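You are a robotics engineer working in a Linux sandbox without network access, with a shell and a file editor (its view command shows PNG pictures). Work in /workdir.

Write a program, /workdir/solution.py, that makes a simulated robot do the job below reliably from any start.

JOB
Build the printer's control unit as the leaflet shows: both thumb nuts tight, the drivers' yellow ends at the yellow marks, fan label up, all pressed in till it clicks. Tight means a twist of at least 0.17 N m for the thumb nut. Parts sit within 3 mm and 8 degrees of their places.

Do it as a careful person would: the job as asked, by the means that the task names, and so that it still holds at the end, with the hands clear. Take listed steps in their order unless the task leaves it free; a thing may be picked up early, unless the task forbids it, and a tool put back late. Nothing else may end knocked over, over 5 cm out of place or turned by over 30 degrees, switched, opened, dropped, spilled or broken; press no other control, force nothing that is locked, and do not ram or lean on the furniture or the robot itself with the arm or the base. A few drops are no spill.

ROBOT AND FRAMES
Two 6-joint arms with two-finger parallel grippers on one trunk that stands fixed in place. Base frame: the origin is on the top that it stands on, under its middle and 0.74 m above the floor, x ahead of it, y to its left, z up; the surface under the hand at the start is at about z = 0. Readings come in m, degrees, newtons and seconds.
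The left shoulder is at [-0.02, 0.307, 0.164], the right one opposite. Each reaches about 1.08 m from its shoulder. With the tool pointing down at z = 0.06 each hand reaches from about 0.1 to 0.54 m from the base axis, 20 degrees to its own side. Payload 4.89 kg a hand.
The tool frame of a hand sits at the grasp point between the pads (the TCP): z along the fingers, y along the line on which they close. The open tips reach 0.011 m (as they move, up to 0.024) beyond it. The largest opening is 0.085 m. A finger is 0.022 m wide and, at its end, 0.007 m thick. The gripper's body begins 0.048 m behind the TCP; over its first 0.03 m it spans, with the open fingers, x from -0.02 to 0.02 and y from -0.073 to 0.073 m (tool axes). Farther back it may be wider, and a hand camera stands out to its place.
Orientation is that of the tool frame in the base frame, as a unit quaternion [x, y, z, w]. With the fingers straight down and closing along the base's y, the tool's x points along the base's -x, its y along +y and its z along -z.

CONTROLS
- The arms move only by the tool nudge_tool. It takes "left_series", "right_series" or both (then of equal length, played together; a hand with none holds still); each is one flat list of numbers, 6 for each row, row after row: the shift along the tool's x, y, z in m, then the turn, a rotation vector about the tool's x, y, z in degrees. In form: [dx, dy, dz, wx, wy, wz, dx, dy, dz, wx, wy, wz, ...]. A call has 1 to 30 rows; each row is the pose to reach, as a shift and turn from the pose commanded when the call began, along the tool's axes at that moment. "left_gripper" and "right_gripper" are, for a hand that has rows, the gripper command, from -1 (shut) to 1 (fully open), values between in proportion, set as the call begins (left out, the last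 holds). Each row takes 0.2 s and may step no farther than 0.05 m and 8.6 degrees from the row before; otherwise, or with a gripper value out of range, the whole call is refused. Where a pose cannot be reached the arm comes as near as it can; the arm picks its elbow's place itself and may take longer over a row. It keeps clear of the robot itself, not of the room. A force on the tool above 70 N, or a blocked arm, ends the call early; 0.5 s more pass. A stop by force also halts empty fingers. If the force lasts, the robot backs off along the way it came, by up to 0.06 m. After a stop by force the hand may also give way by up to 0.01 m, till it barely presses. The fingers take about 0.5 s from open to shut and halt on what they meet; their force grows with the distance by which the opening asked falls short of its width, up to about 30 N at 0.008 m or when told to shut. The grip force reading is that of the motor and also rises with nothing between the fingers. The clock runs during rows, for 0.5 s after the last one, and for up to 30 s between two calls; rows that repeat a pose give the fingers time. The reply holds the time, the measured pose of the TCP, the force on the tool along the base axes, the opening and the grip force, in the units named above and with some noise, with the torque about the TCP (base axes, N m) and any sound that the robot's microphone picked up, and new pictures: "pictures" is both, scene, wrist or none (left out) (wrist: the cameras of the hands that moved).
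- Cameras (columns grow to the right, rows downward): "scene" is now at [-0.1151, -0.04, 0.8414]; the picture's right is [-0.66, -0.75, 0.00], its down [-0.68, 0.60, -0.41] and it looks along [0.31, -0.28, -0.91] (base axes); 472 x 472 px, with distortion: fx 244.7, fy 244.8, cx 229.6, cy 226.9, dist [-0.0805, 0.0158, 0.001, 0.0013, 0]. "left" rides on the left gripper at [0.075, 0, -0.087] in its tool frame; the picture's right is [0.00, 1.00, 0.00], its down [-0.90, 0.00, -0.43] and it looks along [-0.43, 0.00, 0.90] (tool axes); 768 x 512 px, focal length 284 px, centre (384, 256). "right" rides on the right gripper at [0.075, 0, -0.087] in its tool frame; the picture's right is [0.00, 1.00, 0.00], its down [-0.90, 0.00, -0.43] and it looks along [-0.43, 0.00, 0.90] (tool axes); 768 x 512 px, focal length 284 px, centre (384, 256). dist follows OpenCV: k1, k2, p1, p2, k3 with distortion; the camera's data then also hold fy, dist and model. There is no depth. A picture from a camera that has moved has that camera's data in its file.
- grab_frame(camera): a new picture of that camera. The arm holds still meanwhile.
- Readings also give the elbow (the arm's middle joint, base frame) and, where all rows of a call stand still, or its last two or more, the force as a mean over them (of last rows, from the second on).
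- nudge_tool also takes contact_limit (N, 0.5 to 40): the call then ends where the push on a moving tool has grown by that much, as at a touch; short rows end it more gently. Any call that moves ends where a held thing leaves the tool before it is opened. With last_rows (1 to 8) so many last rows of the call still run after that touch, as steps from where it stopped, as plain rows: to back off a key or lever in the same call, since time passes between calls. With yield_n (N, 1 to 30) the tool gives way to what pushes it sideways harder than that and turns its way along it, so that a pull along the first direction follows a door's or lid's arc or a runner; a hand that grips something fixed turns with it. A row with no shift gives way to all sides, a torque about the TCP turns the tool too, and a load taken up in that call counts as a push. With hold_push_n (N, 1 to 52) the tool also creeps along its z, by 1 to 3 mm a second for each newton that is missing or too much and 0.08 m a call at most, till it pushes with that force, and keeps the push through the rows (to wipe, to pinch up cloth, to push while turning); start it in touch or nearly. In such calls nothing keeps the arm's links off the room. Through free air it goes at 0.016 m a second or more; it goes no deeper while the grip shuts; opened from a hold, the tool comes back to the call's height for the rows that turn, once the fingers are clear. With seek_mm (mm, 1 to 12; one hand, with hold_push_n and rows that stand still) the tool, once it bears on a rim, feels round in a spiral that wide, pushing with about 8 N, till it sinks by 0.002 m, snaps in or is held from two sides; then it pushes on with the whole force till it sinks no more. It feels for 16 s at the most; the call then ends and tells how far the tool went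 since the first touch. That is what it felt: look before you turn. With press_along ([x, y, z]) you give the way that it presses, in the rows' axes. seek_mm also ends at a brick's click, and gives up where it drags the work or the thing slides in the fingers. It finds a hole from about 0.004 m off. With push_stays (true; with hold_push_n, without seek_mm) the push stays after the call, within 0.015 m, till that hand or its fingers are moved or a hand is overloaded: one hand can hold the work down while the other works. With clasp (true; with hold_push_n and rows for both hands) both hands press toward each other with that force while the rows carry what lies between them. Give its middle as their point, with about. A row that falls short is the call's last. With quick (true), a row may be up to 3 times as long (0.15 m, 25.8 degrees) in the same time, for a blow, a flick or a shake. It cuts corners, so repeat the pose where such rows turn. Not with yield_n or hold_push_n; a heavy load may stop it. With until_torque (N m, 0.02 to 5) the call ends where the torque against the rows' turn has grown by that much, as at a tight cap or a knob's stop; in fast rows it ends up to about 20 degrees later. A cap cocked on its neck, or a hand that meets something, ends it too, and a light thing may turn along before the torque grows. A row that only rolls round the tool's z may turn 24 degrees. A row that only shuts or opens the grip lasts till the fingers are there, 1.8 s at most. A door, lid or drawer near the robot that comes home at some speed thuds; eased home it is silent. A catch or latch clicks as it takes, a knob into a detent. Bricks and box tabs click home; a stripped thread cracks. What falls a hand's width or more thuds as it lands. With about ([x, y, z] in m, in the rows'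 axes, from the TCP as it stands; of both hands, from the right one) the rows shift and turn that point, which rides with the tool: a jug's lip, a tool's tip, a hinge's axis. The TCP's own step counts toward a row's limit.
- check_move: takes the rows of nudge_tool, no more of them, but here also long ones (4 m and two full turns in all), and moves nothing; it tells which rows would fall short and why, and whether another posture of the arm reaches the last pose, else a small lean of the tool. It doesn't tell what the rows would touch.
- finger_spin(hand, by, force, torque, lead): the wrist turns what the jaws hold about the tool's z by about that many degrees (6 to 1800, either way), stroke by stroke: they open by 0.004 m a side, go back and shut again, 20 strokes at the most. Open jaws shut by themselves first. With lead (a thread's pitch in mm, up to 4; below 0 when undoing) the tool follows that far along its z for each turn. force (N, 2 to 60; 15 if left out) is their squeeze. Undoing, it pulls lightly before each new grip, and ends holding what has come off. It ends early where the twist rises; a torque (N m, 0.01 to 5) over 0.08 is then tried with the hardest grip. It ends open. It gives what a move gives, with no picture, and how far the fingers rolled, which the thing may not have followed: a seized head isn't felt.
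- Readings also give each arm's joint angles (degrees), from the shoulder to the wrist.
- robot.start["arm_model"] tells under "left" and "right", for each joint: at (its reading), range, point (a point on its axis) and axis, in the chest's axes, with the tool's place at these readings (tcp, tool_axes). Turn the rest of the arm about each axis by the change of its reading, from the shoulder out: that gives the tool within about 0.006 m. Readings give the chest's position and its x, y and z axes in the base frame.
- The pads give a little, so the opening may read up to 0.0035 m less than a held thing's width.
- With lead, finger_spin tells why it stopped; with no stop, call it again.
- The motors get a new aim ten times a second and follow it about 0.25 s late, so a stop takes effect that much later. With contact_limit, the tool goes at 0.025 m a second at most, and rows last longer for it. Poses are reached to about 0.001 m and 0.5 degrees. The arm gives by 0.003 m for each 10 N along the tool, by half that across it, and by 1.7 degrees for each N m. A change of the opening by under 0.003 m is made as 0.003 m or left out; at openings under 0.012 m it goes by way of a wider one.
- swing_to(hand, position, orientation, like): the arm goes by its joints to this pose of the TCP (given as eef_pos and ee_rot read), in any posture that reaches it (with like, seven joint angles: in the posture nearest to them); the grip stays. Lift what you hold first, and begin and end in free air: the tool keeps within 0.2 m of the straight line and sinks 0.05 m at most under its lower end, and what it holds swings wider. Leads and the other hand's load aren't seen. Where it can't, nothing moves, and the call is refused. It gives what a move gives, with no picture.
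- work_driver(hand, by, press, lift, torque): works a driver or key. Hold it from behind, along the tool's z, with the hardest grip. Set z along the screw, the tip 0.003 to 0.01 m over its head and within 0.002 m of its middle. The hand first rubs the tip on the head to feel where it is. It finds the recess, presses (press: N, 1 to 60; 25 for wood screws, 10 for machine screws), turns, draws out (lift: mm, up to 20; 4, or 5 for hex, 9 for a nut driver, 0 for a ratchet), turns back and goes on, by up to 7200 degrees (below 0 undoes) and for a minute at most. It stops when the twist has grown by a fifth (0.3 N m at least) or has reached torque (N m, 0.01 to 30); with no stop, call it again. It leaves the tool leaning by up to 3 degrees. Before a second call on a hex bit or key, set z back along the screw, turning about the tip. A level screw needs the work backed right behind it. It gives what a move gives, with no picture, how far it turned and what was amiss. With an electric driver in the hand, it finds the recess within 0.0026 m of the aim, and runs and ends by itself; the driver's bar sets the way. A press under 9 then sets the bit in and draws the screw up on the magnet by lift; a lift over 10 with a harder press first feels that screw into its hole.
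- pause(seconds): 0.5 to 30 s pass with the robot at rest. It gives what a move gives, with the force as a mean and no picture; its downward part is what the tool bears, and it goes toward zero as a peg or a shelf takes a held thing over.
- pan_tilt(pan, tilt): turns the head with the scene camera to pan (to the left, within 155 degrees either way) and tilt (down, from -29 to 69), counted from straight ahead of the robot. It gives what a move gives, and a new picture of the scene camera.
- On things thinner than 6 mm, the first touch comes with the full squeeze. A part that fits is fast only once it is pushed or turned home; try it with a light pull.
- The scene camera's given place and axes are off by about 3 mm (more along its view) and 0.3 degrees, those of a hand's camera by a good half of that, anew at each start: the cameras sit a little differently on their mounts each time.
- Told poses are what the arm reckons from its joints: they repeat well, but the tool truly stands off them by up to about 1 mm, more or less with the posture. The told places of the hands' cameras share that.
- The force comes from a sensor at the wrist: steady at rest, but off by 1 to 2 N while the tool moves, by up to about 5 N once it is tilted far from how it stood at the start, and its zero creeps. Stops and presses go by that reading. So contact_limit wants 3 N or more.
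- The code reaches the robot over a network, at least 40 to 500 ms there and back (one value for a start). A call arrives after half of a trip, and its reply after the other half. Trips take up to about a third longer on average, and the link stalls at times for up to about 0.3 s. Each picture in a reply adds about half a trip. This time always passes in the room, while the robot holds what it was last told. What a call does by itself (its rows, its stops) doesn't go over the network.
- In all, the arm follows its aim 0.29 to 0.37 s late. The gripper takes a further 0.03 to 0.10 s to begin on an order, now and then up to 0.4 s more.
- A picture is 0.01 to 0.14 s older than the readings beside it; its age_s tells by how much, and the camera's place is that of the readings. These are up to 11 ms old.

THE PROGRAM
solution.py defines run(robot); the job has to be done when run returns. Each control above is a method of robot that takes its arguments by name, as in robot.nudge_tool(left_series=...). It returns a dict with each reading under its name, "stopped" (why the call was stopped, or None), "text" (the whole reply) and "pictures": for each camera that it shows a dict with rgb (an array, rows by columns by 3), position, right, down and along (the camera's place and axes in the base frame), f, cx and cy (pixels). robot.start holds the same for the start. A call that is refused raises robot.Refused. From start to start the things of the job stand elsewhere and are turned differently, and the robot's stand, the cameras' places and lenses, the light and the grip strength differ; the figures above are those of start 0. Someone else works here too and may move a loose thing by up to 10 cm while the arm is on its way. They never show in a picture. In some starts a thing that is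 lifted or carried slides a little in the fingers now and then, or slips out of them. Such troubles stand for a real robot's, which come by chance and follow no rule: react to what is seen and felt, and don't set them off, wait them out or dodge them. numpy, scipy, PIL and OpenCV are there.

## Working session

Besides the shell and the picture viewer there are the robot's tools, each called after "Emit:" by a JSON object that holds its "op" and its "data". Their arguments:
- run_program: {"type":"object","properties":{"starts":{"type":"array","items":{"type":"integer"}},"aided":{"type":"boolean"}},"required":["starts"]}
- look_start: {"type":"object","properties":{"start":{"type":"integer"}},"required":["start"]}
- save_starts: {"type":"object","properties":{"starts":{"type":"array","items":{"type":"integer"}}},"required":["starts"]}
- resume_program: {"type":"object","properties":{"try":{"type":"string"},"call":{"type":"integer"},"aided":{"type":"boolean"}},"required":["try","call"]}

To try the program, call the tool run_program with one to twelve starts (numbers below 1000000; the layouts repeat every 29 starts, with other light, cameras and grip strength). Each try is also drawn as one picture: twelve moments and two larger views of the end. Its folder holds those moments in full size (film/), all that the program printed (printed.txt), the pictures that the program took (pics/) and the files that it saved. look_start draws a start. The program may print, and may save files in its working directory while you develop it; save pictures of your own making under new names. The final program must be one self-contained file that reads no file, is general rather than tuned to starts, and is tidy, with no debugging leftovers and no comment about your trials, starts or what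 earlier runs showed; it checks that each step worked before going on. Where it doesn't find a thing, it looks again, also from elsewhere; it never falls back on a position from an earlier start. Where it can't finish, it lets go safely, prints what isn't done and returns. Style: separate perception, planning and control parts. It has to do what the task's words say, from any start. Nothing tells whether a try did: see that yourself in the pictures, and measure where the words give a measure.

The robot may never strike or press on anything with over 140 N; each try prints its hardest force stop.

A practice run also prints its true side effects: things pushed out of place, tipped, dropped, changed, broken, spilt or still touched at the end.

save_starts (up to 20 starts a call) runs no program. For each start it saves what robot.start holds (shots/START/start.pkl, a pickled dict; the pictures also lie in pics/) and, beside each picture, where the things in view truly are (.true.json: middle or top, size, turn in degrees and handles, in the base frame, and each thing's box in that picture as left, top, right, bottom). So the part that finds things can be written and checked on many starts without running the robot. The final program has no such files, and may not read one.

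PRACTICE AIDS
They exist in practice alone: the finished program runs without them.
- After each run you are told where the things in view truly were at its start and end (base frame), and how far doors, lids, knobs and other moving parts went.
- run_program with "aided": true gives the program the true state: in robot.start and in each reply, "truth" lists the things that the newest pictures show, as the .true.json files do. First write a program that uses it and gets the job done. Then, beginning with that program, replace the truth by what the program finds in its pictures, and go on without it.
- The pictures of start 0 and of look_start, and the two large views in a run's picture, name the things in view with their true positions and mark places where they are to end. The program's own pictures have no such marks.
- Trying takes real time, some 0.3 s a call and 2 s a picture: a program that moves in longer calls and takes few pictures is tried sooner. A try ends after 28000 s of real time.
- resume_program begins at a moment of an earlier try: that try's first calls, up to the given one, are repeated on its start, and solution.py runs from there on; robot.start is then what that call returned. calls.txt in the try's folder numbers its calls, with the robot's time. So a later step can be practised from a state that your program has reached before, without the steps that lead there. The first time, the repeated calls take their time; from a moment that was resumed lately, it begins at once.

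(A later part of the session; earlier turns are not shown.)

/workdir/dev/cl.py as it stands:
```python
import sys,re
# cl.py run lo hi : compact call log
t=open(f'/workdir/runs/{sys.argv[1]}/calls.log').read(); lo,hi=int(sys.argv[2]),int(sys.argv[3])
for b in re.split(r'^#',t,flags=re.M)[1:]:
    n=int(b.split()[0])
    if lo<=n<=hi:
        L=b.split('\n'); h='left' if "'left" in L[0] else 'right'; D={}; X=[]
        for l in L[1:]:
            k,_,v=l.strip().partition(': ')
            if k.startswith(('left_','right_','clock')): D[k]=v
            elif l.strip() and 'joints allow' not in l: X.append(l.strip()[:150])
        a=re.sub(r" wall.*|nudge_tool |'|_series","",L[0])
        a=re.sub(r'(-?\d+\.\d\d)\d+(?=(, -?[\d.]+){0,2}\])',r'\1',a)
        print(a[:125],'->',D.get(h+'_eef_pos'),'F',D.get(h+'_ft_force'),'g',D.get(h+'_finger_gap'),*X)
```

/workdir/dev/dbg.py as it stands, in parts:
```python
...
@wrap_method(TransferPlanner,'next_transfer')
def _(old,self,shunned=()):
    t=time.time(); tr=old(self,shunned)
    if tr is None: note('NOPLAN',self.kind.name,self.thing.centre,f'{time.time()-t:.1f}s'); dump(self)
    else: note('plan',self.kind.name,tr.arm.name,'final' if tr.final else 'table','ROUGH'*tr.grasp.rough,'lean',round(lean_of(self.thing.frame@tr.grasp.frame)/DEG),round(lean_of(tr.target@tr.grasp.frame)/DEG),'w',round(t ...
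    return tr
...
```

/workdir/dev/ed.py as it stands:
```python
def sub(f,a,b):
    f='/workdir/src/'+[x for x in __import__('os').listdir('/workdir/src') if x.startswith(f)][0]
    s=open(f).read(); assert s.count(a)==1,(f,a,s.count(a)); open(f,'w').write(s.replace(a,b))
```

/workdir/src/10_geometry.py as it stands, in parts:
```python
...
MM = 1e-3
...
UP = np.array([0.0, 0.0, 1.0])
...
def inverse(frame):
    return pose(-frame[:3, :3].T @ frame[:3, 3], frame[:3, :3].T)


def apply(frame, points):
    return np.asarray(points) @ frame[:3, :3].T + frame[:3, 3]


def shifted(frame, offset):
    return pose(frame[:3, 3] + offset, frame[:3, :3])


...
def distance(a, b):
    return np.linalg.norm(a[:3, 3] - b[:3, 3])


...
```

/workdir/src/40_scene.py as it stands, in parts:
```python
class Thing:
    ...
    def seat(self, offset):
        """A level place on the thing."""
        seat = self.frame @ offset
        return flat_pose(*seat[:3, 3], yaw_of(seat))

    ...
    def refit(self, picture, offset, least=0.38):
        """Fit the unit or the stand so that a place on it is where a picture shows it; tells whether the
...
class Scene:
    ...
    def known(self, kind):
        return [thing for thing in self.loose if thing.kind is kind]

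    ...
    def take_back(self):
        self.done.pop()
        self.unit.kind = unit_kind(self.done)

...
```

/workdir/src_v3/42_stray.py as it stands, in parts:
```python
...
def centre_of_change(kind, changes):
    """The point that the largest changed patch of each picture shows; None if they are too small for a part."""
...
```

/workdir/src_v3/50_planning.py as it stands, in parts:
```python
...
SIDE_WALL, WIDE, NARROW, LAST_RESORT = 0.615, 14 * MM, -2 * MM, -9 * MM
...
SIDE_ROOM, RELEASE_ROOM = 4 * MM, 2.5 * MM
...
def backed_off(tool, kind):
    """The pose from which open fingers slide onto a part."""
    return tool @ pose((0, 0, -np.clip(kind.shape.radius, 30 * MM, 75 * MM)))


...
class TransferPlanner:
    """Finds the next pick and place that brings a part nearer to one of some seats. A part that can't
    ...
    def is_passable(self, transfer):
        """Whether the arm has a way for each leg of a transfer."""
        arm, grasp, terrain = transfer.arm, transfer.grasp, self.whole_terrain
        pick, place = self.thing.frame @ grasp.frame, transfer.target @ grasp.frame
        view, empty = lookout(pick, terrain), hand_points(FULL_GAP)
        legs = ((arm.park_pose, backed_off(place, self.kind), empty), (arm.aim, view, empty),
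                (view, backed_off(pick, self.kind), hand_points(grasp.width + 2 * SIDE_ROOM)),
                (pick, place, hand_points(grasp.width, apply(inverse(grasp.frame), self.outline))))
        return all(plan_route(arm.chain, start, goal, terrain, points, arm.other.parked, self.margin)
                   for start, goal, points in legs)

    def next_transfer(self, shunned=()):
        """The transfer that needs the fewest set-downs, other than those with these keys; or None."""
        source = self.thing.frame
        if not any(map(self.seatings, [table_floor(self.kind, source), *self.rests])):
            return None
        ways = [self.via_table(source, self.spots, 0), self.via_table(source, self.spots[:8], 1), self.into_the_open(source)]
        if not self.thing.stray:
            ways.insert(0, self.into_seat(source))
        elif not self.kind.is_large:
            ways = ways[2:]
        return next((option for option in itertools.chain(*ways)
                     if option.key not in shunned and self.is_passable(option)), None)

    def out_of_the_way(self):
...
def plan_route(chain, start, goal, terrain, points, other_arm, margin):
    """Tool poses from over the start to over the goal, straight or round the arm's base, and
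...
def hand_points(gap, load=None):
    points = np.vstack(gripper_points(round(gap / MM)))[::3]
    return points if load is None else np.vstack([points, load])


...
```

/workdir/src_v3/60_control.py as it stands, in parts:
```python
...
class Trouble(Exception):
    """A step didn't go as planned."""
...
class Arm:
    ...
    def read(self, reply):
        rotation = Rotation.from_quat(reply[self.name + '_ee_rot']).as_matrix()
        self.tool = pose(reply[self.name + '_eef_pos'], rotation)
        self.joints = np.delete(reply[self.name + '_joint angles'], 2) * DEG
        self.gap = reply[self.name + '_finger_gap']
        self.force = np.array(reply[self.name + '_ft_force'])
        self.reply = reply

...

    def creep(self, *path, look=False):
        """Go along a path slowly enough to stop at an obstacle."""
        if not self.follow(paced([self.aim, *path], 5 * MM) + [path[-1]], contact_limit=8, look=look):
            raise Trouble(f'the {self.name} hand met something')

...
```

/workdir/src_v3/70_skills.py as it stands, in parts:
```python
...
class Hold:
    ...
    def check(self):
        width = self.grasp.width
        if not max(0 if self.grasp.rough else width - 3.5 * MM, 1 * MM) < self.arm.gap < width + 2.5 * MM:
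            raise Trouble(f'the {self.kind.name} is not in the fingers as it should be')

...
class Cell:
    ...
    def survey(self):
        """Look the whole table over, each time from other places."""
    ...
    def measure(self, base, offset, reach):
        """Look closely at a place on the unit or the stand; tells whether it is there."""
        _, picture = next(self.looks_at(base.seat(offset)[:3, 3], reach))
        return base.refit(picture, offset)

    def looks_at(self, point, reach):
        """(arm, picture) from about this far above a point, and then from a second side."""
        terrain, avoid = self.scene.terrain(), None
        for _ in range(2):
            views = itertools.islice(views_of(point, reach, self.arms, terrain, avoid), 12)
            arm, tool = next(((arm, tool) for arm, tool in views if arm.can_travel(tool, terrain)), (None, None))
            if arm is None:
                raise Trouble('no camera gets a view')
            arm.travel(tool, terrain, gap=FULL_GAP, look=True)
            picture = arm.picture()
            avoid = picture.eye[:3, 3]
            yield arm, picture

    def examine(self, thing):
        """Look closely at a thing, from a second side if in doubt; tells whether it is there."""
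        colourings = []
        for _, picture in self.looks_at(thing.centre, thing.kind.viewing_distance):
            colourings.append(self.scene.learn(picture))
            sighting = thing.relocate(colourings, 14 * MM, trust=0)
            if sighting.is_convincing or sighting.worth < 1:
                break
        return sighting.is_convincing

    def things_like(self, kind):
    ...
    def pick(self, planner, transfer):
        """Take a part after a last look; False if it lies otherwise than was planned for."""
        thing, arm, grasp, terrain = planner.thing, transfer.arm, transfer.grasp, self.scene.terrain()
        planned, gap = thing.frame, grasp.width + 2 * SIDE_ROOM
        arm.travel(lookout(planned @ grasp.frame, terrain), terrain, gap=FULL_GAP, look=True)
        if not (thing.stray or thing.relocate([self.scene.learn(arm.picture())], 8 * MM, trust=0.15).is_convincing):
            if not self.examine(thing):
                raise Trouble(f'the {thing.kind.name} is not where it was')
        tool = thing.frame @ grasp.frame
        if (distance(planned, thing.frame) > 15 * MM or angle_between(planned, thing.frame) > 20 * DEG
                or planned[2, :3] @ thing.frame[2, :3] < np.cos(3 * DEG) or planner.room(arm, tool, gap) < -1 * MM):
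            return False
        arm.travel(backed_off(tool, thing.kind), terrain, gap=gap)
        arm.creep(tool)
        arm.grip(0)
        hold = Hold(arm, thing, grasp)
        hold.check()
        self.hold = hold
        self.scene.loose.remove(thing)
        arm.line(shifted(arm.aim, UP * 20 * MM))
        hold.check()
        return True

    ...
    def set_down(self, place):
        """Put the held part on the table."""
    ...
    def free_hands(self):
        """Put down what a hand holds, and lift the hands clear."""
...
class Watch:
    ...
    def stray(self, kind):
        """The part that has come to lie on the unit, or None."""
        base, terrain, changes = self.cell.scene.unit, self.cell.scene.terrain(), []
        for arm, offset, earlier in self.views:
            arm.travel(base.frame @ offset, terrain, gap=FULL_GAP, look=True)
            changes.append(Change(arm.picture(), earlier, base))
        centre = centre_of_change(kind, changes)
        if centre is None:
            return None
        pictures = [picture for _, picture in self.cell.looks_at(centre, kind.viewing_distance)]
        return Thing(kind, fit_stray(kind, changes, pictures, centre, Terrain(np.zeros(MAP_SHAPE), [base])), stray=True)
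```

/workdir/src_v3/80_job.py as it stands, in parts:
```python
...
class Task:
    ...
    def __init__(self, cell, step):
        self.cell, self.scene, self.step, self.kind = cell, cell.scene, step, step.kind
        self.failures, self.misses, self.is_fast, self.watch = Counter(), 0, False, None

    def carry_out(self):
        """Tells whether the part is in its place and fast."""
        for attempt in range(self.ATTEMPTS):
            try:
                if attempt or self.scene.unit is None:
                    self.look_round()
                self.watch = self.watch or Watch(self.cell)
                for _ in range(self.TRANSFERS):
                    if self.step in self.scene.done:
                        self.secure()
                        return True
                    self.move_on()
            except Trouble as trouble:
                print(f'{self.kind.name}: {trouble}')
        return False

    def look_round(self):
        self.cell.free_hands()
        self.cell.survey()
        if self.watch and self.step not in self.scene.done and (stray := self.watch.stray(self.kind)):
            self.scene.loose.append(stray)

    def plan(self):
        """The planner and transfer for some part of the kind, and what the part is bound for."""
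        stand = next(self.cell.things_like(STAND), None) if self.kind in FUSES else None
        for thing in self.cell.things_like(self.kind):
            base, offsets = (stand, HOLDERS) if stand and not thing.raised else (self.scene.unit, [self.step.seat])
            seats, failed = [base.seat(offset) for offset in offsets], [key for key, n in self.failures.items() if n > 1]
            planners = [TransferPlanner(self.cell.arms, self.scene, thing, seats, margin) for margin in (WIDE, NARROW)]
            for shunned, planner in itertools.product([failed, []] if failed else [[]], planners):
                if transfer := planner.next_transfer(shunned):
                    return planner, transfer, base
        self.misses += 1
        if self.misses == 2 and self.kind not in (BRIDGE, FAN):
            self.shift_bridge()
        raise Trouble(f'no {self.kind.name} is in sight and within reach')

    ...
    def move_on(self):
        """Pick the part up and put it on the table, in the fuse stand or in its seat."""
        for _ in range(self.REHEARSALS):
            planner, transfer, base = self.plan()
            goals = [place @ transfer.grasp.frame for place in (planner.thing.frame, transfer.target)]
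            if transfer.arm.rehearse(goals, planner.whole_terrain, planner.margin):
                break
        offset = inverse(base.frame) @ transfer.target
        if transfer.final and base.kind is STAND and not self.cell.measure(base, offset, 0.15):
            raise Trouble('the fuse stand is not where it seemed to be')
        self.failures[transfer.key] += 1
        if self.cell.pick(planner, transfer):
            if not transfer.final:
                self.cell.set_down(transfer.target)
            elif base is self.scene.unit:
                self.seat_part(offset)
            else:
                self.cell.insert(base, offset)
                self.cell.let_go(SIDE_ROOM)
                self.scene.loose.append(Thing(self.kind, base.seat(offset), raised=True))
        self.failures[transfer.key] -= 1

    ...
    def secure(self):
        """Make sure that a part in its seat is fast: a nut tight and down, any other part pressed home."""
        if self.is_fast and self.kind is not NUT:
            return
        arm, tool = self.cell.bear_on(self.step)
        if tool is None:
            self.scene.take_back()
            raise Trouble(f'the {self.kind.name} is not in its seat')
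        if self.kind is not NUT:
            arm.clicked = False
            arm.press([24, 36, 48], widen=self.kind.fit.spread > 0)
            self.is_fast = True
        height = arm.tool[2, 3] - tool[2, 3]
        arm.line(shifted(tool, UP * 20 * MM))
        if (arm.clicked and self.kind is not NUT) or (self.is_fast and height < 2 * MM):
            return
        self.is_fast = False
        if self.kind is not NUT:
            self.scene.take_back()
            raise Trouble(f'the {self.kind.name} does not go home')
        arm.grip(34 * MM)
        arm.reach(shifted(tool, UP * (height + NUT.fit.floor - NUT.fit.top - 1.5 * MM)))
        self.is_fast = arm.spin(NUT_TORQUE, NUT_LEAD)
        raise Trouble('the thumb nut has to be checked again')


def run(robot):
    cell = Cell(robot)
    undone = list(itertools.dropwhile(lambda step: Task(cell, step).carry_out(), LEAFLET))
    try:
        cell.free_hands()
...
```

```bash
cd /workdir; cat /tmp/t131.out; cat > /tmp/e6.py <<'EOF'
exec(open('/workdir/dev/ed.py').read())
sub('50','''        legs = ((arm.park_pose, backed_off(place, self.kind), empty), (arm.aim, view, empty),
                (view, backed_off(pick, self.kind), hand_points(grasp.width + 2 * SIDE_ROOM)),
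                (pick, place, hand_points(grasp.width, apply(inverse(grasp.frame), self.outline))))
        return all(plan_route(arm.chain, start, goal, terrain, points, arm.other.parked, self.margin)
                   for start, goal, points in legs)

    def next_transfer(self, shunned=()):
        """The transfer that needs the fewest set-downs, other than those with these keys; or None."""
''','''        legs = ((view, backed_off(pick, self.kind), hand_points(grasp.width + 2 * SIDE_ROOM)), (arm.aim, view, empty),
                (arm.park_pose, backed_off(place, self.kind), empty),
                (pick, place, hand_points(grasp.width, apply(inverse(grasp.frame), self.outline))))
        for start, goal, points in legs:
            key = arm.name, start.round(5).tobytes(), goal.round(5).tobytes()
            if key not in self.known:
                self.known[key] = plan_route(arm.chain, start, goal, terrain, points, arm.other.parked, self.margin)
            if self.known[key] is None:
                return False
        return True

    def next_transfer(self, is_welcome):
        """Of the transfers that are welcome, the one that needs the fewest set-downs; or None."""
''')
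sub('50','''        return next((option for option in itertools.chain(*ways)
                     if option.key not in shunned and self.is_passable(option)), None)
''','''        return next(filter(self.is_passable, filter(is_welcome, itertools.chain(*ways))), None)
''')
sub('80','''        self.failures, self.misses, self.is_fast, self.watch = Counter(), 0, False, None
''','''        self.failures, self.stopovers, self.misses = Counter(), [], 0
        self.watch, self.may_be_astray, self.is_fast = None, False, False
''')
sub('80','''        self.cell.free_hands()
        self.cell.survey()
        if self.watch and self.step not in self.scene.done and (stray := self.watch.stray(self.kind)):
            self.scene.loose.append(stray)
''','''        self.cell.free_hands()
        self.cell.survey()
        if self.may_be_astray and self.step not in self.scene.done and (stray := self.watch.stray(self.kind)):
            self.scene.loose.append(stray)

    def is_new(self, transfer):
        """Whether a transfer neither has failed repeatedly nor leaves the part as it has lain before."""
        return self.failures[transfer.key] < 2 and not any(
            distance(place, transfer.target) < 60 * MM and place[2, :3] @ transfer.target[2, :3] > 0.9
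            for place in self.stopovers if not transfer.final)
''')
sub('80','''            seats, failed = [base.seat(offset) for offset in offsets], [key for key, n in self.failures.items() if n > 1]
            planners = [TransferPlanner(self.cell.arms, self.scene, thing, seats, margin) for margin in (WIDE, NARROW)]
            for shunned, planner in itertools.product([failed, []] if failed else [[]], planners):
                if transfer := planner.next_transfer(shunned):
                    return planner, transfer, base
''','''            seats = [base.seat(offset) for offset in offsets]
            planners = [TransferPlanner(self.cell.arms, self.scene, thing, seats, margin) for margin in (WIDE, NARROW)]
            for is_welcome, planner in itertools.product((self.is_new, bool), planners):
                if transfer := planner.next_transfer(is_welcome):
                    return planner, transfer, base
''')
sub('80','''            if not transfer.final:
                self.cell.set_down(transfer.target)
''','''            if not transfer.final:
                self.cell.set_down(transfer.target)
                self.stopovers.append(transfer.target)
''')
sub('80','''            except Trouble as trouble:
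                print(f'{self.kind.name}: {trouble}')
''','''            except Trouble as trouble:
                print(f'{self.kind.name}: {trouble}')
                self.may_be_astray |= self.cell.hold is not None
''')
sub('80','''        if tool is None:
            self.scene.take_back()
            raise Trouble(f'the {self.kind.name} is not in its seat')
''','''        if tool is None:
            self.reopen('is not in its seat')
''')
sub('80','''            self.scene.take_back()
            raise Trouble(f'the {self.kind.name} does not go home')
''','''            self.reopen('does not go home')
''')
sub('80','''        raise Trouble('the thumb nut has to be checked again')
''','''        raise Trouble('the thumb nut has to be checked again')

    def reopen(self, reason):
        self.scene.take_back()
        self.may_be_astray = True
        raise Trouble(f'the {self.kind.name} {reason}')
''')
sub('70','''        _, picture = next(self.looks_at(base.seat(offset)[:3, 3], reach))
        return base.refit(picture, offset)
''','''        return any(base.refit(picture, offset) for _, picture in self.looks_at(base.seat(offset)[:3, 3], reach))
''')
sub('70','''                raise Trouble('no camera gets a view')
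''','''                return
''')
sub('70','''            if sighting.is_convincing or sighting.worth < 1:
                break
        return sighting.is_convincing
''','''            if sighting.is_convincing or sighting.worth < 1:
                return sighting.is_convincing
        return False
''')
sub('70','''        hold.check()
        self.hold = hold
''','''        hold.check()
        if thing.stray:  # what resists a light pull is left in its place
            arm.creep(shifted(arm.aim, UP * 5 * MM), limit=5)
        self.hold = hold
''')
sub('60','''    def creep(self, *path, look=False):''','''    def creep(self, *path, look=False, limit=8):''')
sub('60','''contact_limit=8, look=look''','''contact_limit=limit, look=look''')
sub('70','''        centre = centre_of_change(kind, changes)
        if centre is None:
            return None
        pictures = [picture for _, picture in self.cell.looks_at(centre, kind.viewing_distance)]
''','''        centre = centre_of_change(kind, changes) if len(changes) > 1 else None
        pictures = [] if centre is None else [picture for _, picture in self.cell.looks_at(centre, kind.viewing_distance)]
        if not pictures:
            return None
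''')
EOF
python /tmp/e6.py; sed -i 's/def _(old,self,shunned=()):/def _(old,self,shunned):/' dev/dbg.py; grep -v "inhand\|refit" runs/028_start239/log.txt | sed -n '/^\[26[0-9]/,/^\[345/p' | cut -c1-190; python dev/cl.py 028_start239 276 276 | cut -c1-250
```

```text
numpy/_core/fromnumeric.py:3860: RuntimeWarning: Mean of empty slice.
  return _methods._mean(a, axis=axis, dtype=dtype,
numpy/_core/_methods.py:144: RuntimeWarning: invalid value encountered in scalar divide
  ret = ret.dtype.type(ret / rcount)
[261 995s] see driver L0.69 A0.08 B0.98 OK [ 0.1556 -0.2939  0.0073] [ 0.99  0.   -0.12] [-0.   1.3 -0.1] [ 0.4  0.  -0.1] [('stepper driver', [0.4, -0.1, -0.3], 97)]
[265 1004s] picked 0.0204
[269 1016s] let_go driver foot z 0.1 F [ 0.8 -2.2  1.1]
[271 1019s] plan driver left table  lean 48 49 w 20.7 area 23 [ 0.2943 -0.378 ] 0.6s
[274 1029s] see driver L0.52 A0.26 B0.99 OK [ 0.294  -0.3835  0.0073] [ 0.99  0.   -0.12] [-0.1 -0.4 -1. ] [-0.3 -0.   0. ] [('stepper driver', [-0.0, 0.5, -0.3], 97)]
[276 1035s] TROUBLE the left hand met something ['carry_out', 'move_on', 'pick', 'creep']
[291 1086s] survey [ 0.2645 -0.0895 -0.0002] -90 ['fan bridge', 'fuse stand'] 53s
[296 1107s] stray driver None 24s
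[297 1113s] examine driver L0.78 A0.50 B1.00 OK [ 0.2933 -0.3822  0.0073] [ 0.99  0.   -0.12] [-0.  -2.1 -0.1] [-1.6  0.   0.2] [('stepper driver', [0.7, -0.8, -0.3], 97)]
[297 1113s] plan driver left table  lean 48 49 w 20.7 area 23 [ 0.2943 -0.382 ] 1.3s
[299 1120s] see driver L0.78 A0.26 B1.00 OK [ 0.2945 -0.3835  0.0073] [ 0.99  0.   -0.12] [-0.2  0.4 -1.7] [ 0.4  0.  -0. ] [('stepper driver', [-0.5, 0.5, -0.3], 97)]
[301 1126s] TROUBLE the left hand met something ['carry_out', 'move_on', 'pick', 'creep']
[316 1178s] survey [ 0.2676 -0.0878  0.    ] -88 ['fan bridge', 'fuse stand'] 60s
[321 1199s] stray driver None 23s
[322 1204s] examine driver L0.79 A0.52 B1.00 OK [ 0.2932 -0.3824  0.0073] [ 0.99  0.   -0.12] [ 0.  -0.8  0.2] [-0.  0.  0.] [('stepper driver', [0.8, -0.6, -0.3], 97)]
[322 1204s] plan driver left table  lean 41 56 w 20.7 area 26 [0.4143 0.0182] 0.8s
[324 1211s] see driver L0.63 A0.26 B0.99 OK [ 0.2939 -0.3833  0.0073] [ 0.99  0.   -0.12] [-0.1  0.3 -1.1] [ 0.7  0.  -0.1] [('stepper driver', [0.1, 0.3, -0.3], 97)]
[328 1220s] picked 0.0204
[332 1233s] let_go driver foot z 1.9 F [ 0.2 -1.4 -1.1]
[334 1236s] plan driver left final  lean 0 0 w 12.0 area 84 [ 0.2987 -0.0909] 0.9s
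[337 1242s] see driver L0.80 A0.11 B1.00 OK [0.4123 0.0217 0.0118] [0. 0. 1.] [4. 0. 0.] [ 0.   0.  -0.2] [('stepper driver', [-0.3, -0.7, 0.3], 0)]
[341 1250s] picked 0.012
[346 1269s] feed driver True short 0.0 calls 1 [-0.  -0.2  2. ] [-0.1 -0.1 -0.1] tool [-0.2  0.  -0. ]
[349 1274s] press [16, 26, 36, 44] calls 2 click True moved [-0.2 -0.3 -1.4] gap 0.012
[349 1274s] let_go driver foot z 18.1 F [0.4 0.4 0.1]
[351 1278s] result True
[351 1278s] ===== radio wall 1797 cpu 131 mem 183
[354 1286s] examine radio L0.79 A0.67 B0.99 OK [0.2592 0.2059 0.0097] [ 0.    0.98 -0.17] [-0.9 -0.2 -1.3] [ 0.  -2.9  0.5] [('radio module', [0.8, 0.1, -0.7], 100)]
[354 1286s] plan radio left table  lean 51 49 w 16.9 area 60 [0.242 0.154] 7.8s
[356 1295s] see radio L0.87 A0.44 B0.99 OK [0.2593 0.2064 0.0097] [ 0.    0.98 -0.17] [0.8 0.  0.1] [ 0.  -1.   0.2] [('radio module', [0.7, -0.4, -0.7], 100)]
[360 1304s] picked 0.0173
[363 1314s] let_go radio foot z 0.9 F [ 1.6 -1.4  0.8]
[365 1317s] plan radio left final  lean 0 0 w 16.9 area 160 [ 0.2621 -0.0918] 0.7s
[368 1322s] see radio L0.89 A0.39 B1.00 OK [0.2422 0.1541 0.0186] [0. 0. 1.] [-0.1 -0.2  0. ] [ 0.   0.  -1.4] [('radio module', [-0.2, -0.1, 0.4], 0)]
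[372 1331s] picked 0.0173
[378 1350s] feel radio True rim 6.5 probes 1 moved [-0.4  0.1 -2.9] F [-1.5  3.7 11.2]
[379 1352s] feed radio True short 0.0 calls 3 [-0.3  0.   0.4] [ 0.1 -0.  -0.1] tool [ 0.1 -0.3 -0. ]
[380 1353s] press [16, 26, 36, 44] calls 0 click True moved [0. 0. 0.] gap 0.0168
[380 1353s] let_go radio foot z 18.0 F [0.2 2.3 7.4]
[382 1357s] result True
[382 1357s] ===== relay wall 1918 cpu 144 mem 184
[386 1366s] examine relay L0.95 A0.80 B0.99 OK [0.4251 0.1781 0.0078] [0. 1. 0.] [-1.2  0.   0. ] [ 0.  -4.6 -0. ] [('relay', [-0.1, 0.9, 0.2], 90)]
[386 1366s] plan relay left table  lean 0 0 w 19.6 area 229 [0.2364 0.1539] 6.3s
[388 1374s] see relay L0.94 A0.53 B0.99 OK [0.4255 0.1787 0.0078] [0. 1. 0.] [1. 0. 0.] [-0.  -1.1 -0. ] [('relay', [-0.5, 0.3, 0.2], 90)]
[392 1383s] picked 0.0196
[395 1391s] let_go relay foot z 0.3 F [0.1 0.3 0.4]
[397 1394s] plan relay left table  lean 48 42 w 19.6 area 172 [0.25  0.146] 3.4s
[400 1401s] see relay L0.94 A0.62 B1.00 OK [0.2469 0.1482 0.0078] [0. 1. 0.] [ 0.4  0.  -0.1] [ 0.  -0.5 -0. ] [('relay', [-0.9, -0.2, 0.2], 90)]
[404 1410s] picked 0.0196
[407 1420s] let_go relay foot z 1.3 F [ 1.8 -1.1 -0.3]
[409 1423s] plan relay left final  lean 0 0 w 15.7 area 286 [0.262 0.012] 0.9s
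[412 1429s] see relay L0.94 A0.65 B1.00 OK [0.2493 0.146  0.012 ] [0. 0. 1.] [0.4 0.6 0. ] [ 0.   0.  -1.5] [('relay', [0.7, -1.0, -0.0], 0)]
[416 1438s] picked 0.0156
[422 1456s] feel relay True rim 6.0 probes 1 moved [ 0.3 -0.2 -2.7] F [-2.4  2.4 11.5]
[423 1458s] feed relay True short 0.0 calls 3 [0.3 0.2 1. ] [ 0.2  0.1 -0.1] tool [-0.3  0.2 -0. ]
[424 1459s] press [16, 26, 36, 44] calls 0 click True moved [ 0.1  0.  -0.5] gap 0.0156
[424 1459s] let_go relay foot z 18.1 F [-0.8  2.1  6.8]
[426 1462s] result True
[426 1462s] ===== terminal block wall 2068 cpu 157 mem 184
[429 1471s] examine termin L0.83 A0.66 B0.99 OK [ 0.3262 -0.2951  0.0063] [0. 1. 0.] [-3.4  0.  -0.9] [0.  7.8 0. ] [('terminal block', [0.8, 0.1, 0.7], 90)]
[429 1471s] plan terminal block left table  lean 0 0 w 18.6 area 145 [ 0.2882 -0.3321] 3.0s
[432 1479s] see termin L0.90 A0.72 B0.99 OK [ 0.3271 -0.294   0.0063] [0. 1. 0.] [0.5 0.  1.3] [ 0.  -0.7 -0. ] [('terminal block', [-0.1, -1.0, 0.7], 90)]
[436 1488s] picked 0.0187
[439 1497s] let_go terminal block foot z -0.0 F [0.7 0.3 0.7]
[441 1500s] plan terminal block right table  lean 48 42 w 18.6 area 117 [ 0.294 -0.322] 3.7s
[445 1514s] see termin L0.81 A0.56 B1.00 OK [ 0.293  -0.323   0.0063] [-0.  1.  0.] [ 0.3  0.  -0.5] [0.  0.1 0. ] [('terminal block', [-0.0, 0.0, 0.7], 90)]
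[449 1523s] picked 0.0187
[452 1533s] let_go terminal block foot z 0.3 F [ 1.1 -2.8  0.8]
[454 1536s] plan terminal block left final  lean 0 0 w 12.6 area 193 [0.2279 0.0053] 0.7s
[458 1548s] see termin L0.90 A0.40 B0.99 OK [ 0.2933 -0.3229  0.0108] [0. 0. 1.] [1.1 0.4 0. ] [ 0.  0. -0.] [('terminal block', [0.7, 0.9, 0.2], 0)]
[462 1557s] picked 0.0132
[466 1570s] feed terminal block True short 0.0 calls 1 [-0.  -0.   1.3] [ 0.2 -0.   0.2] tool [ 0. -0. -0.]
[468 1573s] press [16, 26, 36, 44] calls 1 click True moved [-0.5  0.  -1.1] gap 0.0127
[468 1573s] let_go terminal block foot z 16.6 F [ 0.2  0.  -0.2]
[470 1576s] result True
[470 1576s] ===== terminal block wall 2209 cpu 168 mem 184
[473 1585s] examine termin L0.71 A0.64 B0.99 OK [ 0.2074 -0.3526  0.0063] [0. 1. 0.] [-1.5  0.  -0.7] [0.  2.4 0. ] [('terminal block', [-0.4, -0.4, 0.7], 90)]
[473 1585s] plan terminal block right table  lean 55 35 w 18.6 area 117 [ 0.27  -0.322] 2.2s
[477 1600s] see termin L0.79 A0.48 B1.00 OK [ 0.2061 -0.3533  0.0063] [0. 1. 0.] [ 2.   0.  -0.3] [-0.  -2.9 -0. ] [('terminal block', [0.9, 0.3, 0.7], 90)]
[481 1608s] picked 0.0187
[484 1618s] let_go terminal block foot z 0.4 F [ 0.6 -1.7  0.6]
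[486 1622s] plan terminal block left final  lean 0 0 w 12.6 area 193 [ 0.2285 -0.0241] 1.0s
[490 1634s] see termin L0.89 A0.33 B0.99 OK [ 0.2698 -0.3227  0.0108] [0. 0. 1.] [0.6 0.5 0. ] [ 0.   0.  -0.4] [('terminal block', [0.2, 0.7, 0.2], 0)]
[494 1642s] picked 0.0132
[499 1657s] feel terminal block True rim 5.5 probes 1 moved [-0.5 -0.  -1.8] F [-0.1 -1.4  0.4]
[500 1659s] feed terminal block True short 0.0 calls 3 [ 0.8 -0.2  1.6] [-0.1 -0.2  0.1] tool [-0.8 -0.2 -0. ]
[503 1665s] press [16, 26, 36, 44] calls 2 click True moved [-0.1 -0.1 -1. ] gap 0.0127
[503 1665s] let_go terminal block foot z 17.1 F [ 0.8 -2.7 -0.5]
[505 1668s] result True
[505 1668s] ===== terminal block wall 2330 cpu 176 mem 155
[508 1676s] examine termin L0.83 A0.53 B0.99 OK [ 0.121  -0.144   0.0063] [0. 1. 0.] [0.3 0.  2.5] [0.  5.2 0. ] [('terminal block', [-0.0, -0.0, 0.7], 90)]
[508 1676s] plan terminal block left table  lean 41 49 w 18.6 area 112 [ 0.114 -0.15 ] 0.5s
[510 1681s] see termin L0.92 A0.31 B0.99 OK [ 0.1215 -0.1434  0.0063] [0. 1. 0.] [ 0.   0.  -0.7] [ 0.  -1.3 -0. ] [('terminal block', [-0.5, -0.6, 0.7], 90)]
[510 1681s] REPLAN 0.0852
[510 1681s] plan terminal block left table  lean 0 0 w 18.6 area 145 [ 0.1198 -0.1399] 1.9s
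[513 1689s] see termin L0.89 A0.54 B1.00 OK [ 0.1208 -0.1442  0.0063] [0. 1. 0.] [0.2 0.  1.1] [0.  0.5 0. ] [('terminal block', [0.2, 0.2, 0.7], 90)]
[517 1697s] picked 0.0187
[520 1706s] let_go terminal block foot z 0.1 F [0.1 0.6 0.3]
[522 1709s] plan terminal block left table  lean 34 56 w 18.6 area 117 [ 0.114 -0.15 ] 0.3s
[526 1717s] see termin L0.92 A0.50 B0.99 OK [ 0.1157 -0.1483  0.0063] [-0.  1.  0.] [ 0.7  0.  -1.5] [ 0.  -0.4 -0. ] [('terminal block', [0.3, -0.7, 0.7], 90)]
[530 1726s] picked 0.0187
[533 1736s] let_go terminal block foot z -0.5 F [0.5 0.2 1.6]
[535 1740s] plan terminal block left final  lean 0 0 w 12.6 area 193 [ 0.2286 -0.0525] 1.0s
[538 1746s] see termin L0.93 A0.16 B0.99 OK [ 0.1144 -0.1501  0.0108] [0. 0. 1.] [0.4 0.1 0. ] [ 0.   0.  -1.3] [('terminal block', [-0.4, 0.1, 0.2], 0)]
[542 1755s] picked 0.0127
[546 1767s] feed terminal block True short 0.0 calls 1 [ 0.1 -0.2  1.6] [ 0.1 -0.1 -0.1] tool [-0.1 -0.2 -0. ]
[549 1773s] press [16, 26, 36, 44] calls 2 click True moved [-0.2 -0.1 -1.2] gap 0.0127
[549 1773s] let_go terminal block foot z 16.9 F [ 0.3  0.1 -0.1]
[551 1776s] result True
[551 1776s] ===== red fuse wall 2452 cpu 186 mem 186
[554 1785s] examine red fu L0.85 A0.75 B1.00 OK [0.2314 0.2826 0.0025] [1. 0. 0.] [-0.   1.2  1.7] [2.1 0.  0. ] [('blade fuse', [-0.4, 0.4, 0.5], 90)]
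[554 1785s] plan red fuse left final  lean 48 42 w 18.8 area 25 [0.3533 0.112 ] 0.4s
[558 1796s] see red fu L0.91 A0.65 B1.00 OK [0.2307 0.2832 0.0025] [1. 0. 0.] [ 0.   0.9 -0.4] [0.3 0.  0. ] [('blade fuse', [0.3, -0.2, 0.5], 90)]
[562 1805s] picked 0.0187
[566 1818s] feed red fuse True short 0.0 calls 1 [ 0.1 -0.1 -0.9] [-0.   0.1  0. ] tool [-0.7 -0.1  0. ]
[566 1818s] let_go red fuse foot z 4.3 F [0.8 0.7 0.8]
[568 1821s] plan red fuse left final  lean 0 0 w 5.0 area 115 [ 0.2308 -0.0797] 0.7s
[571 1827s] see red fu L0.81 A0.33 B0.70 OK [0.3529 0.1114 0.0147] [0. 0. 1.] [ 0.3 -0.3  0. ] [ 0.   0.  -1.4] [('blade fuse', [0.1, -0.4, -0.7], 0)]
[575 1835s] picked 0.0053
[582 1854s] walled True 1.4
[582 1854s] feed red fuse True short 0.0 calls 3 [ 0.6 -0.2  1.7] [-0.1 -0.2 -0.2] tool [-0.2  0.6 -0. ]
[585 1859s] press [16, 26, 36, 44] calls 2 click True moved [ 0.6  0.4 -7.9] gap 0.0053
[585 1859s] let_go red fuse foot z 10.5 F [1.7 0.7 1.5]
[587 1863s] result True
[587 1863s] ===== blue fuse wall 2579 cpu 195 mem 155
[591 1872s] examine blue f L0.92 A0.66 B1.00 OK [ 0.1294 -0.0648  0.0025] [1. 0. 0.] [-0.  -5.9 24.9] [-163.2   -0.    -0. ] [('blade fuse', [-0.4, 0.8, 0.5], 90)]
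[591 1872s] plan blue fuse left final  lean 34 56 w 18.8 area 24 [0.3526 0.111 ] 0.2s
[594 1880s] see blue f L0.92 A0.54 B1.00 OK [ 0.1286 -0.0644  0.0025] [1. 0. 0.] [ 0.  -0.8 -0.7] [-0.8  0.  -0. ] [('blade fuse', [0.4, 0.4, 0.5], 90)]
[598 1889s] picked 0.0187
[603 1906s] feed blue fuse True short 0.0 calls 1 [-0.3  0.3 -0.4] [-0.1  0.1 -0.3] tool [-0.2  0.2  0. ]
[603 1906s] let_go blue fuse foot z 4.8 F [ 0.4 -0.3  0.7]
[605 1910s] plan blue fuse left final  lean 0 0 w 5.0 area 191 [ 0.2301 -0.1018] 1.4s
[608 1916s] see blue f L0.73 A0.35 B0.70 OK [0.3532 0.112  0.0147] [0. 0. 1.] [ 0.3 -0.3  0. ] [ 0.   0.  -1.8] [('blade fuse', [-0.2, -0.0, -0.7], 0)]
[612 1923s] picked 0.0053
[617 1940s] feed blue fuse True short 0.0 calls 1 [-0.  -0.1 -1.2] [-0.1 -0.  -0.1] tool [-0.1 -0.   0. ]
[620 1945s] press [16, 26, 36, 44] calls 2 click True moved [ 0.8  0.  -6.2] gap 0.0053
[620 1945s] let_go blue fuse foot z 9.3 F [ 1.3 -0.2 -0.1]
[622 1949s] result True
[622 1949s] ===== fan bridge wall 2710 cpu 204 mem 155
[625 1955s] plan fan bridge left table  lean 48 42 w 4.0 area 304 [ 0.434 -0.314] 2.8s
[628 1962s] see fan br L0.82 A0.82 B0.96 OK [ 0.4073 -0.3545  0.0254] [1. 0. 0.] [-0.7 -0.3 -1.1] [-0.  0. -0.] [('fan bridge', [-1.3, -0.5, 0.6], 90)]
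[632 1974s] picked 0.004
[635 1990s] let_go fan bridge foot z -2.1 F [0.1 0.7 3.5]
[637 1994s] plan fan bridge left final  lean 0 0 w 52.0 area 264 [ 0.2641 -0.0399] 0.4s
[639 1998s] see fan br L0.49 A0.89 B0.98 OK [ 0.4358 -0.3139  0.0309] [0. 0. 1.] [ 0.9 -1.5 -1.1] [ 0.   0.  -0.1] [('fan bridge', [-0.8, -0.1, 1.1], 0)]
[643 2010s] picked 0.052
[647 2030s] feed fan bridge True short 0.0 calls 1 [-0.4 -0.   1.2] [0.2 0.1 0.1] tool [-0.  -0.4 -0. ]
[650 2036s] press [16, 26, 36, 44] calls 2 click True moved [ 0.   0.4 -1.4] gap 0.052
[650 2036s] let_go fan bridge foot z 5.6 F [1.  1.  0.3]
[652 2040s] result True
[652 2040s] ===== fan wall 2850 cpu 225 mem 187
[655 2047s] examine fan L0.86 A0.82 B1.00 OK [ 0.4322 -0.0898  0.0076] [0. 0. 1.] [-0.7 -0.5  0. ] [0.  0.  9.7] []
[655 2047s] plan fan left final  lean 0 0 w 50.0 area 271 [ 0.2639 -0.04  ] 1.4s
[657 2054s] see fan L0.90 A0.64 B0.99 OK [ 0.4331 -0.0898  0.0076] [0. 0. 1.] [ 0.7 -0.4  0. ] [ 0.   0.  -0.1] []
[661 2063s] picked 0.0499
[665 2078s] feed fan True short 0.0 calls 1 [0.  0.1 0.4] [ 0.3  0.2 -0.1] tool [ 0.1  0.  -0. ]
[668 2084s] press [16, 26, 36, 44] calls 2 click True moved [-0.4  0.4 -4.8] gap 0.0499
[668 2084s] let_go fan foot z 55.4 F [ 0.2 -0.2  0.8]
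[670 2087s] result True
[674 2092s] END wall 2930 cpu 234 mem 188
276 {left: 8 rows [0.0004, -0.0003, 0.0302, 0.05, 0.00, 0.00], contact_limit: 8} -> [0.2769, -0.3533, 0.0445] F [1.0, -0.4, -1.7] g 0.0288 stopped in row 3 (left hand): the force on the tool changed by as much as was asked; the commanded pose now lie
```

```bash
cd /workdir; sleep 45; cat /tmp/t131.out | tail -16; pgrep -f t131 | wc -l; grep -v "inhand\|refit" runs/028_start233/log.txt | sed -n '/===== red/,$p' | cut -c1-170 | head -40; grep -v "refit" runs/028_start243/log.txt | sed -n '1,14p' | cut -c1-170
```

```text
numpy/_core/fromnumeric.py:3860: RuntimeWarning: Mean of empty slice.
  return _methods._mean(a, axis=axis, dtype=dtype,
numpy/_core/_methods.py:144: RuntimeWarning: invalid value encountered in scalar divide
  ret = ret.dtype.type(ret / rcount)
3
[542 1829s] ===== red fuse wall 2898 cpu 326 mem 155
[545 1837s] examine red fu L0.78 A0.80 B1.00 OK [0.3166 0.2233 0.0025] [1. 0. 0.] [-0.  -0.9 22.4] [176.9  -0.    0. ] [('blade fuse', [0.4, 0.7, 0.5], 90)]
[545 1837s] plan red fuse left table  lean 0 0 w 18.8 area 51 [0.3248 0.2482] 1.3s
[548 1845s] see red fu L0.89 A0.63 B1.00 OK [0.3178 0.2228 0.0025] [1. 0. 0.] [ 0.   0.  -1.3] [-0.8  0.  -0. ] [('blade fuse', [-0.8, 1.2, 0.5], 90)]
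[552 1854s] picked 0.0191
[555 1864s] let_go red fuse foot z -0.2 F [ 0.6 -0.6  0.1]
[557 1867s] plan red fuse right final  lean 48 42 w 18.8 area 25 [0.354  0.1516] 0.5s
[563 1891s] see red fu L0.90 A0.59 B1.00 OK [0.3159 0.2441 0.0025] [ 1. -0.  0.] [0.  1.  0.2] [0.5 0.  0. ] [('blade fuse', [0.1, -0.1, 0.5], 90)]
[567 1901s] picked 0.0189
[571 1915s] feed red fuse True short 0.0 calls 1 [ 0.1  0.1 -0.2] [-0.2 -0.   0.3] tool [-0.2  0.1  0. ]
[571 1915s] let_go red fuse foot z 5.0 F [ 1.  -0.7  1.4]
[573 1918s] plan red fuse left final  lean 0 0 w 5.0 area 115 [ 0.2995 -0.096 ] 0.5s
[578 1937s] see red fu L0.82 A0.41 B0.70 OK [0.3528 0.1497 0.0147] [0. 0. 1.] [ 1.1 -0.7  0. ] [0.  0.  0.1] [('blade fuse', [0.2, 0.3, -0.7], 0)]
[582 1945s] picked 0.0053
[590 1973s] feel red fuse True rim 8.0 probes 3 moved [ 0.6  0.2 -7. ] F [0.4 0.1 1.3]
[591 1974s] feed red fuse True short 0.0 calls 5 [0.6 0.4 1. ] [-0.3  0.  -0.3] tool [ 0.4  0.6 -0. ]
[596 1984s] press [16, 26, 36, 44] calls 4 click False moved [ 1.1  0.2 -5. ] gap 0.0053
[598 1986s] walled False -4.0
[598 1986s] TROUBLE the red fuse is not in its opening ['carry_out', 'move_on', 'seat_part']
[603 2001s] let_go red fuse foot z -4.8 F [ 0.5 -0.7 -0.4]
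[620 2057s] survey [ 0.2675 -0.0811  0.    ] 82 ['fan bridge', 'fuse stand'] 57s
[623 2072s] stray red fuse None 17s
[624 2076s] examine red fu L0.88 A0.77 B1.00 OK [0.3559 0.2475 0.0025] [1. 0. 0.] [ 0.  -0.  -1.8] [3.7 0.  0. ] [('blade fuse', [0.1, 0.5, 0.5], 90)]
[624 2076s] plan red fuse left final  lean 48 42 w 18.8 area 25 [0.3543 0.1103] 0.1s
[628 2089s] see red fu L0.90 A0.58 B1.00 OK [0.3564 0.2467 0.0025] [1. 0. 0.] [ 0.   0.7 -0.4] [-0.8  0.  -0. ] [('blade fuse', [-0.4, 1.3, 0.5], 90)]
[632 2098s] picked 0.0189
[637 2115s] feed red fuse True short 0.0 calls 1 [ 0.2  0.2 -1.1] [-0.1 -0.3 -0.1] tool [-0.9  0.2  0. ]
[637 2115s] let_go red fuse foot z 4.0 F [0.6 0.  0.8]
[639 2118s] plan red fuse left final  lean 0 0 w 5.0 area 191 [ 0.2997 -0.0965] 0.3s
[640 2118s] END wall 3300 cpu 358 mem 189
[0 0s] ===== board wall 0 cpu 1 mem 48
[13 47s] survey [ 0.1955 -0.1075  0.    ] 96 ['board', 'fan bridge', 'fuse stand'] 62s
[15 52s] plan board left final  lean 35 35 w 16.0 area 248 [ 0.2005 -0.1573] 4.8s
[18 63s] see board L0.73 A0.60 B1.00 OK [0.1696 0.2594 0.0132] [0. 0. 1.] [ 1.3 -0.2 -1.9] [ 0.   0.  -0.2] [('control board', [0.4, -0.4, 0.8], 0)]
[22 75s] picked 0.0159
[23 78s] inhand board NONE 0.16 [0. 0. 0.] [0. 0. 0.]
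[23 78s] TROUBLE the board does not look as it should in the fingers ['carry_out', 'move_on', 'seat_part', 'insert']
[26 87s] inhand board  0.65 [-2.  -0.2 -0.6] [-0.  -7.8  0. ]
[28 98s] let_go board foot z -1.5 F [ 2.2 -4.7  0.8]
[45 148s] survey [ 0.1958 -0.1077  0.    ] 96 ['board', 'fan bridge', 'fuse stand'] 69s
[47 153s] stray board None 9s
[47 153s] plan board left final  lean 20 20 w 16.0 area 282 [ 0.2008 -0.1574] 0.4s
[50 164s] see board L0.68 A0.56 B0.99 OK [0.1906 0.2307 0.0142] [0. 0. 1.] [-0.2  0.5  1. ] [0.  0.  0.1] [('control board', [0.4, -0.7, -0.2], 0)]
[54 176s] picked 0.0159
```

```bash
pkill -f t131; cat /tmp/t131.out | tail -5; cd /workdir; ls; wc -l src/*; cat dev/build.sh; cat dev/x15.py
```

```text
28 208 thumb nut 2 (array([0.27 , 0.013, 0.015]), 180) [ 1.6 -4.6 10.8] 173 [-1. -0. -4.]
29 208 thumb nut 2 (array([0.27 , 0.013, 0.015]), 180) [ 0.6 -4.8  8.9] 175 [-1.  0. -4.]
36 210 fan 2 None None 45 None
50 212 relay 2 (array([ 0.268, -0.369,  0.023]), 89) [ 2.1 -4.8 -5.1] 8 [ 1. -3.  2.]
12 bad of 65
dev
pics
runs
shots
solution.py
src
src_v1
src_v2
src_v3
start0
v
   142 src/10_geometry.py
   402 src/20_models.py
   254 src/30_fit.py
    28 src/32_camera.py
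   176 src/34_colour.py
   140 src/38_survey.py
   147 src/40_scene.py
    88 src/42_stray.py
   453 src/50_planning.py
   213 src/60_control.py
   278 src/70_skills.py
   146 src/80_job.py
  2467 total
#!/bin/bash
# usage: build.sh [dev script]
cd /workdir
if [ -z "$1" ]; then cat src/*.py > solution.py; else cat src/*.py dev/guard.py dev/dbg.py "$1" > solution.py; fi
python -c "import ast;ast.parse(open('/workdir/solution.py').read())"; wc -l solution.py
@wrap_method(Task,'carry_out')
def _(old,self):
    if not old(self):
        print('FAILED',self.kind.name)
        if self.kind is BOARD: return False
        try: self.cell.free_hands()
        except Trouble: pass
    return True
Task.ATTEMPTS=4
ALL=list(LEAFLET)
def run(robot):
    cv2.setNumThreads(1)
    try: _run(guard(robot,2000,3300))
    except SystemError: print('guard')
    except Exception: log(traceback.format_exc()); print(traceback.format_exc()[-300:])
    note('END',f'wall {time.time()-G.t0:.0f} cpu {time.process_time():.0f} mem {mem()}')
```

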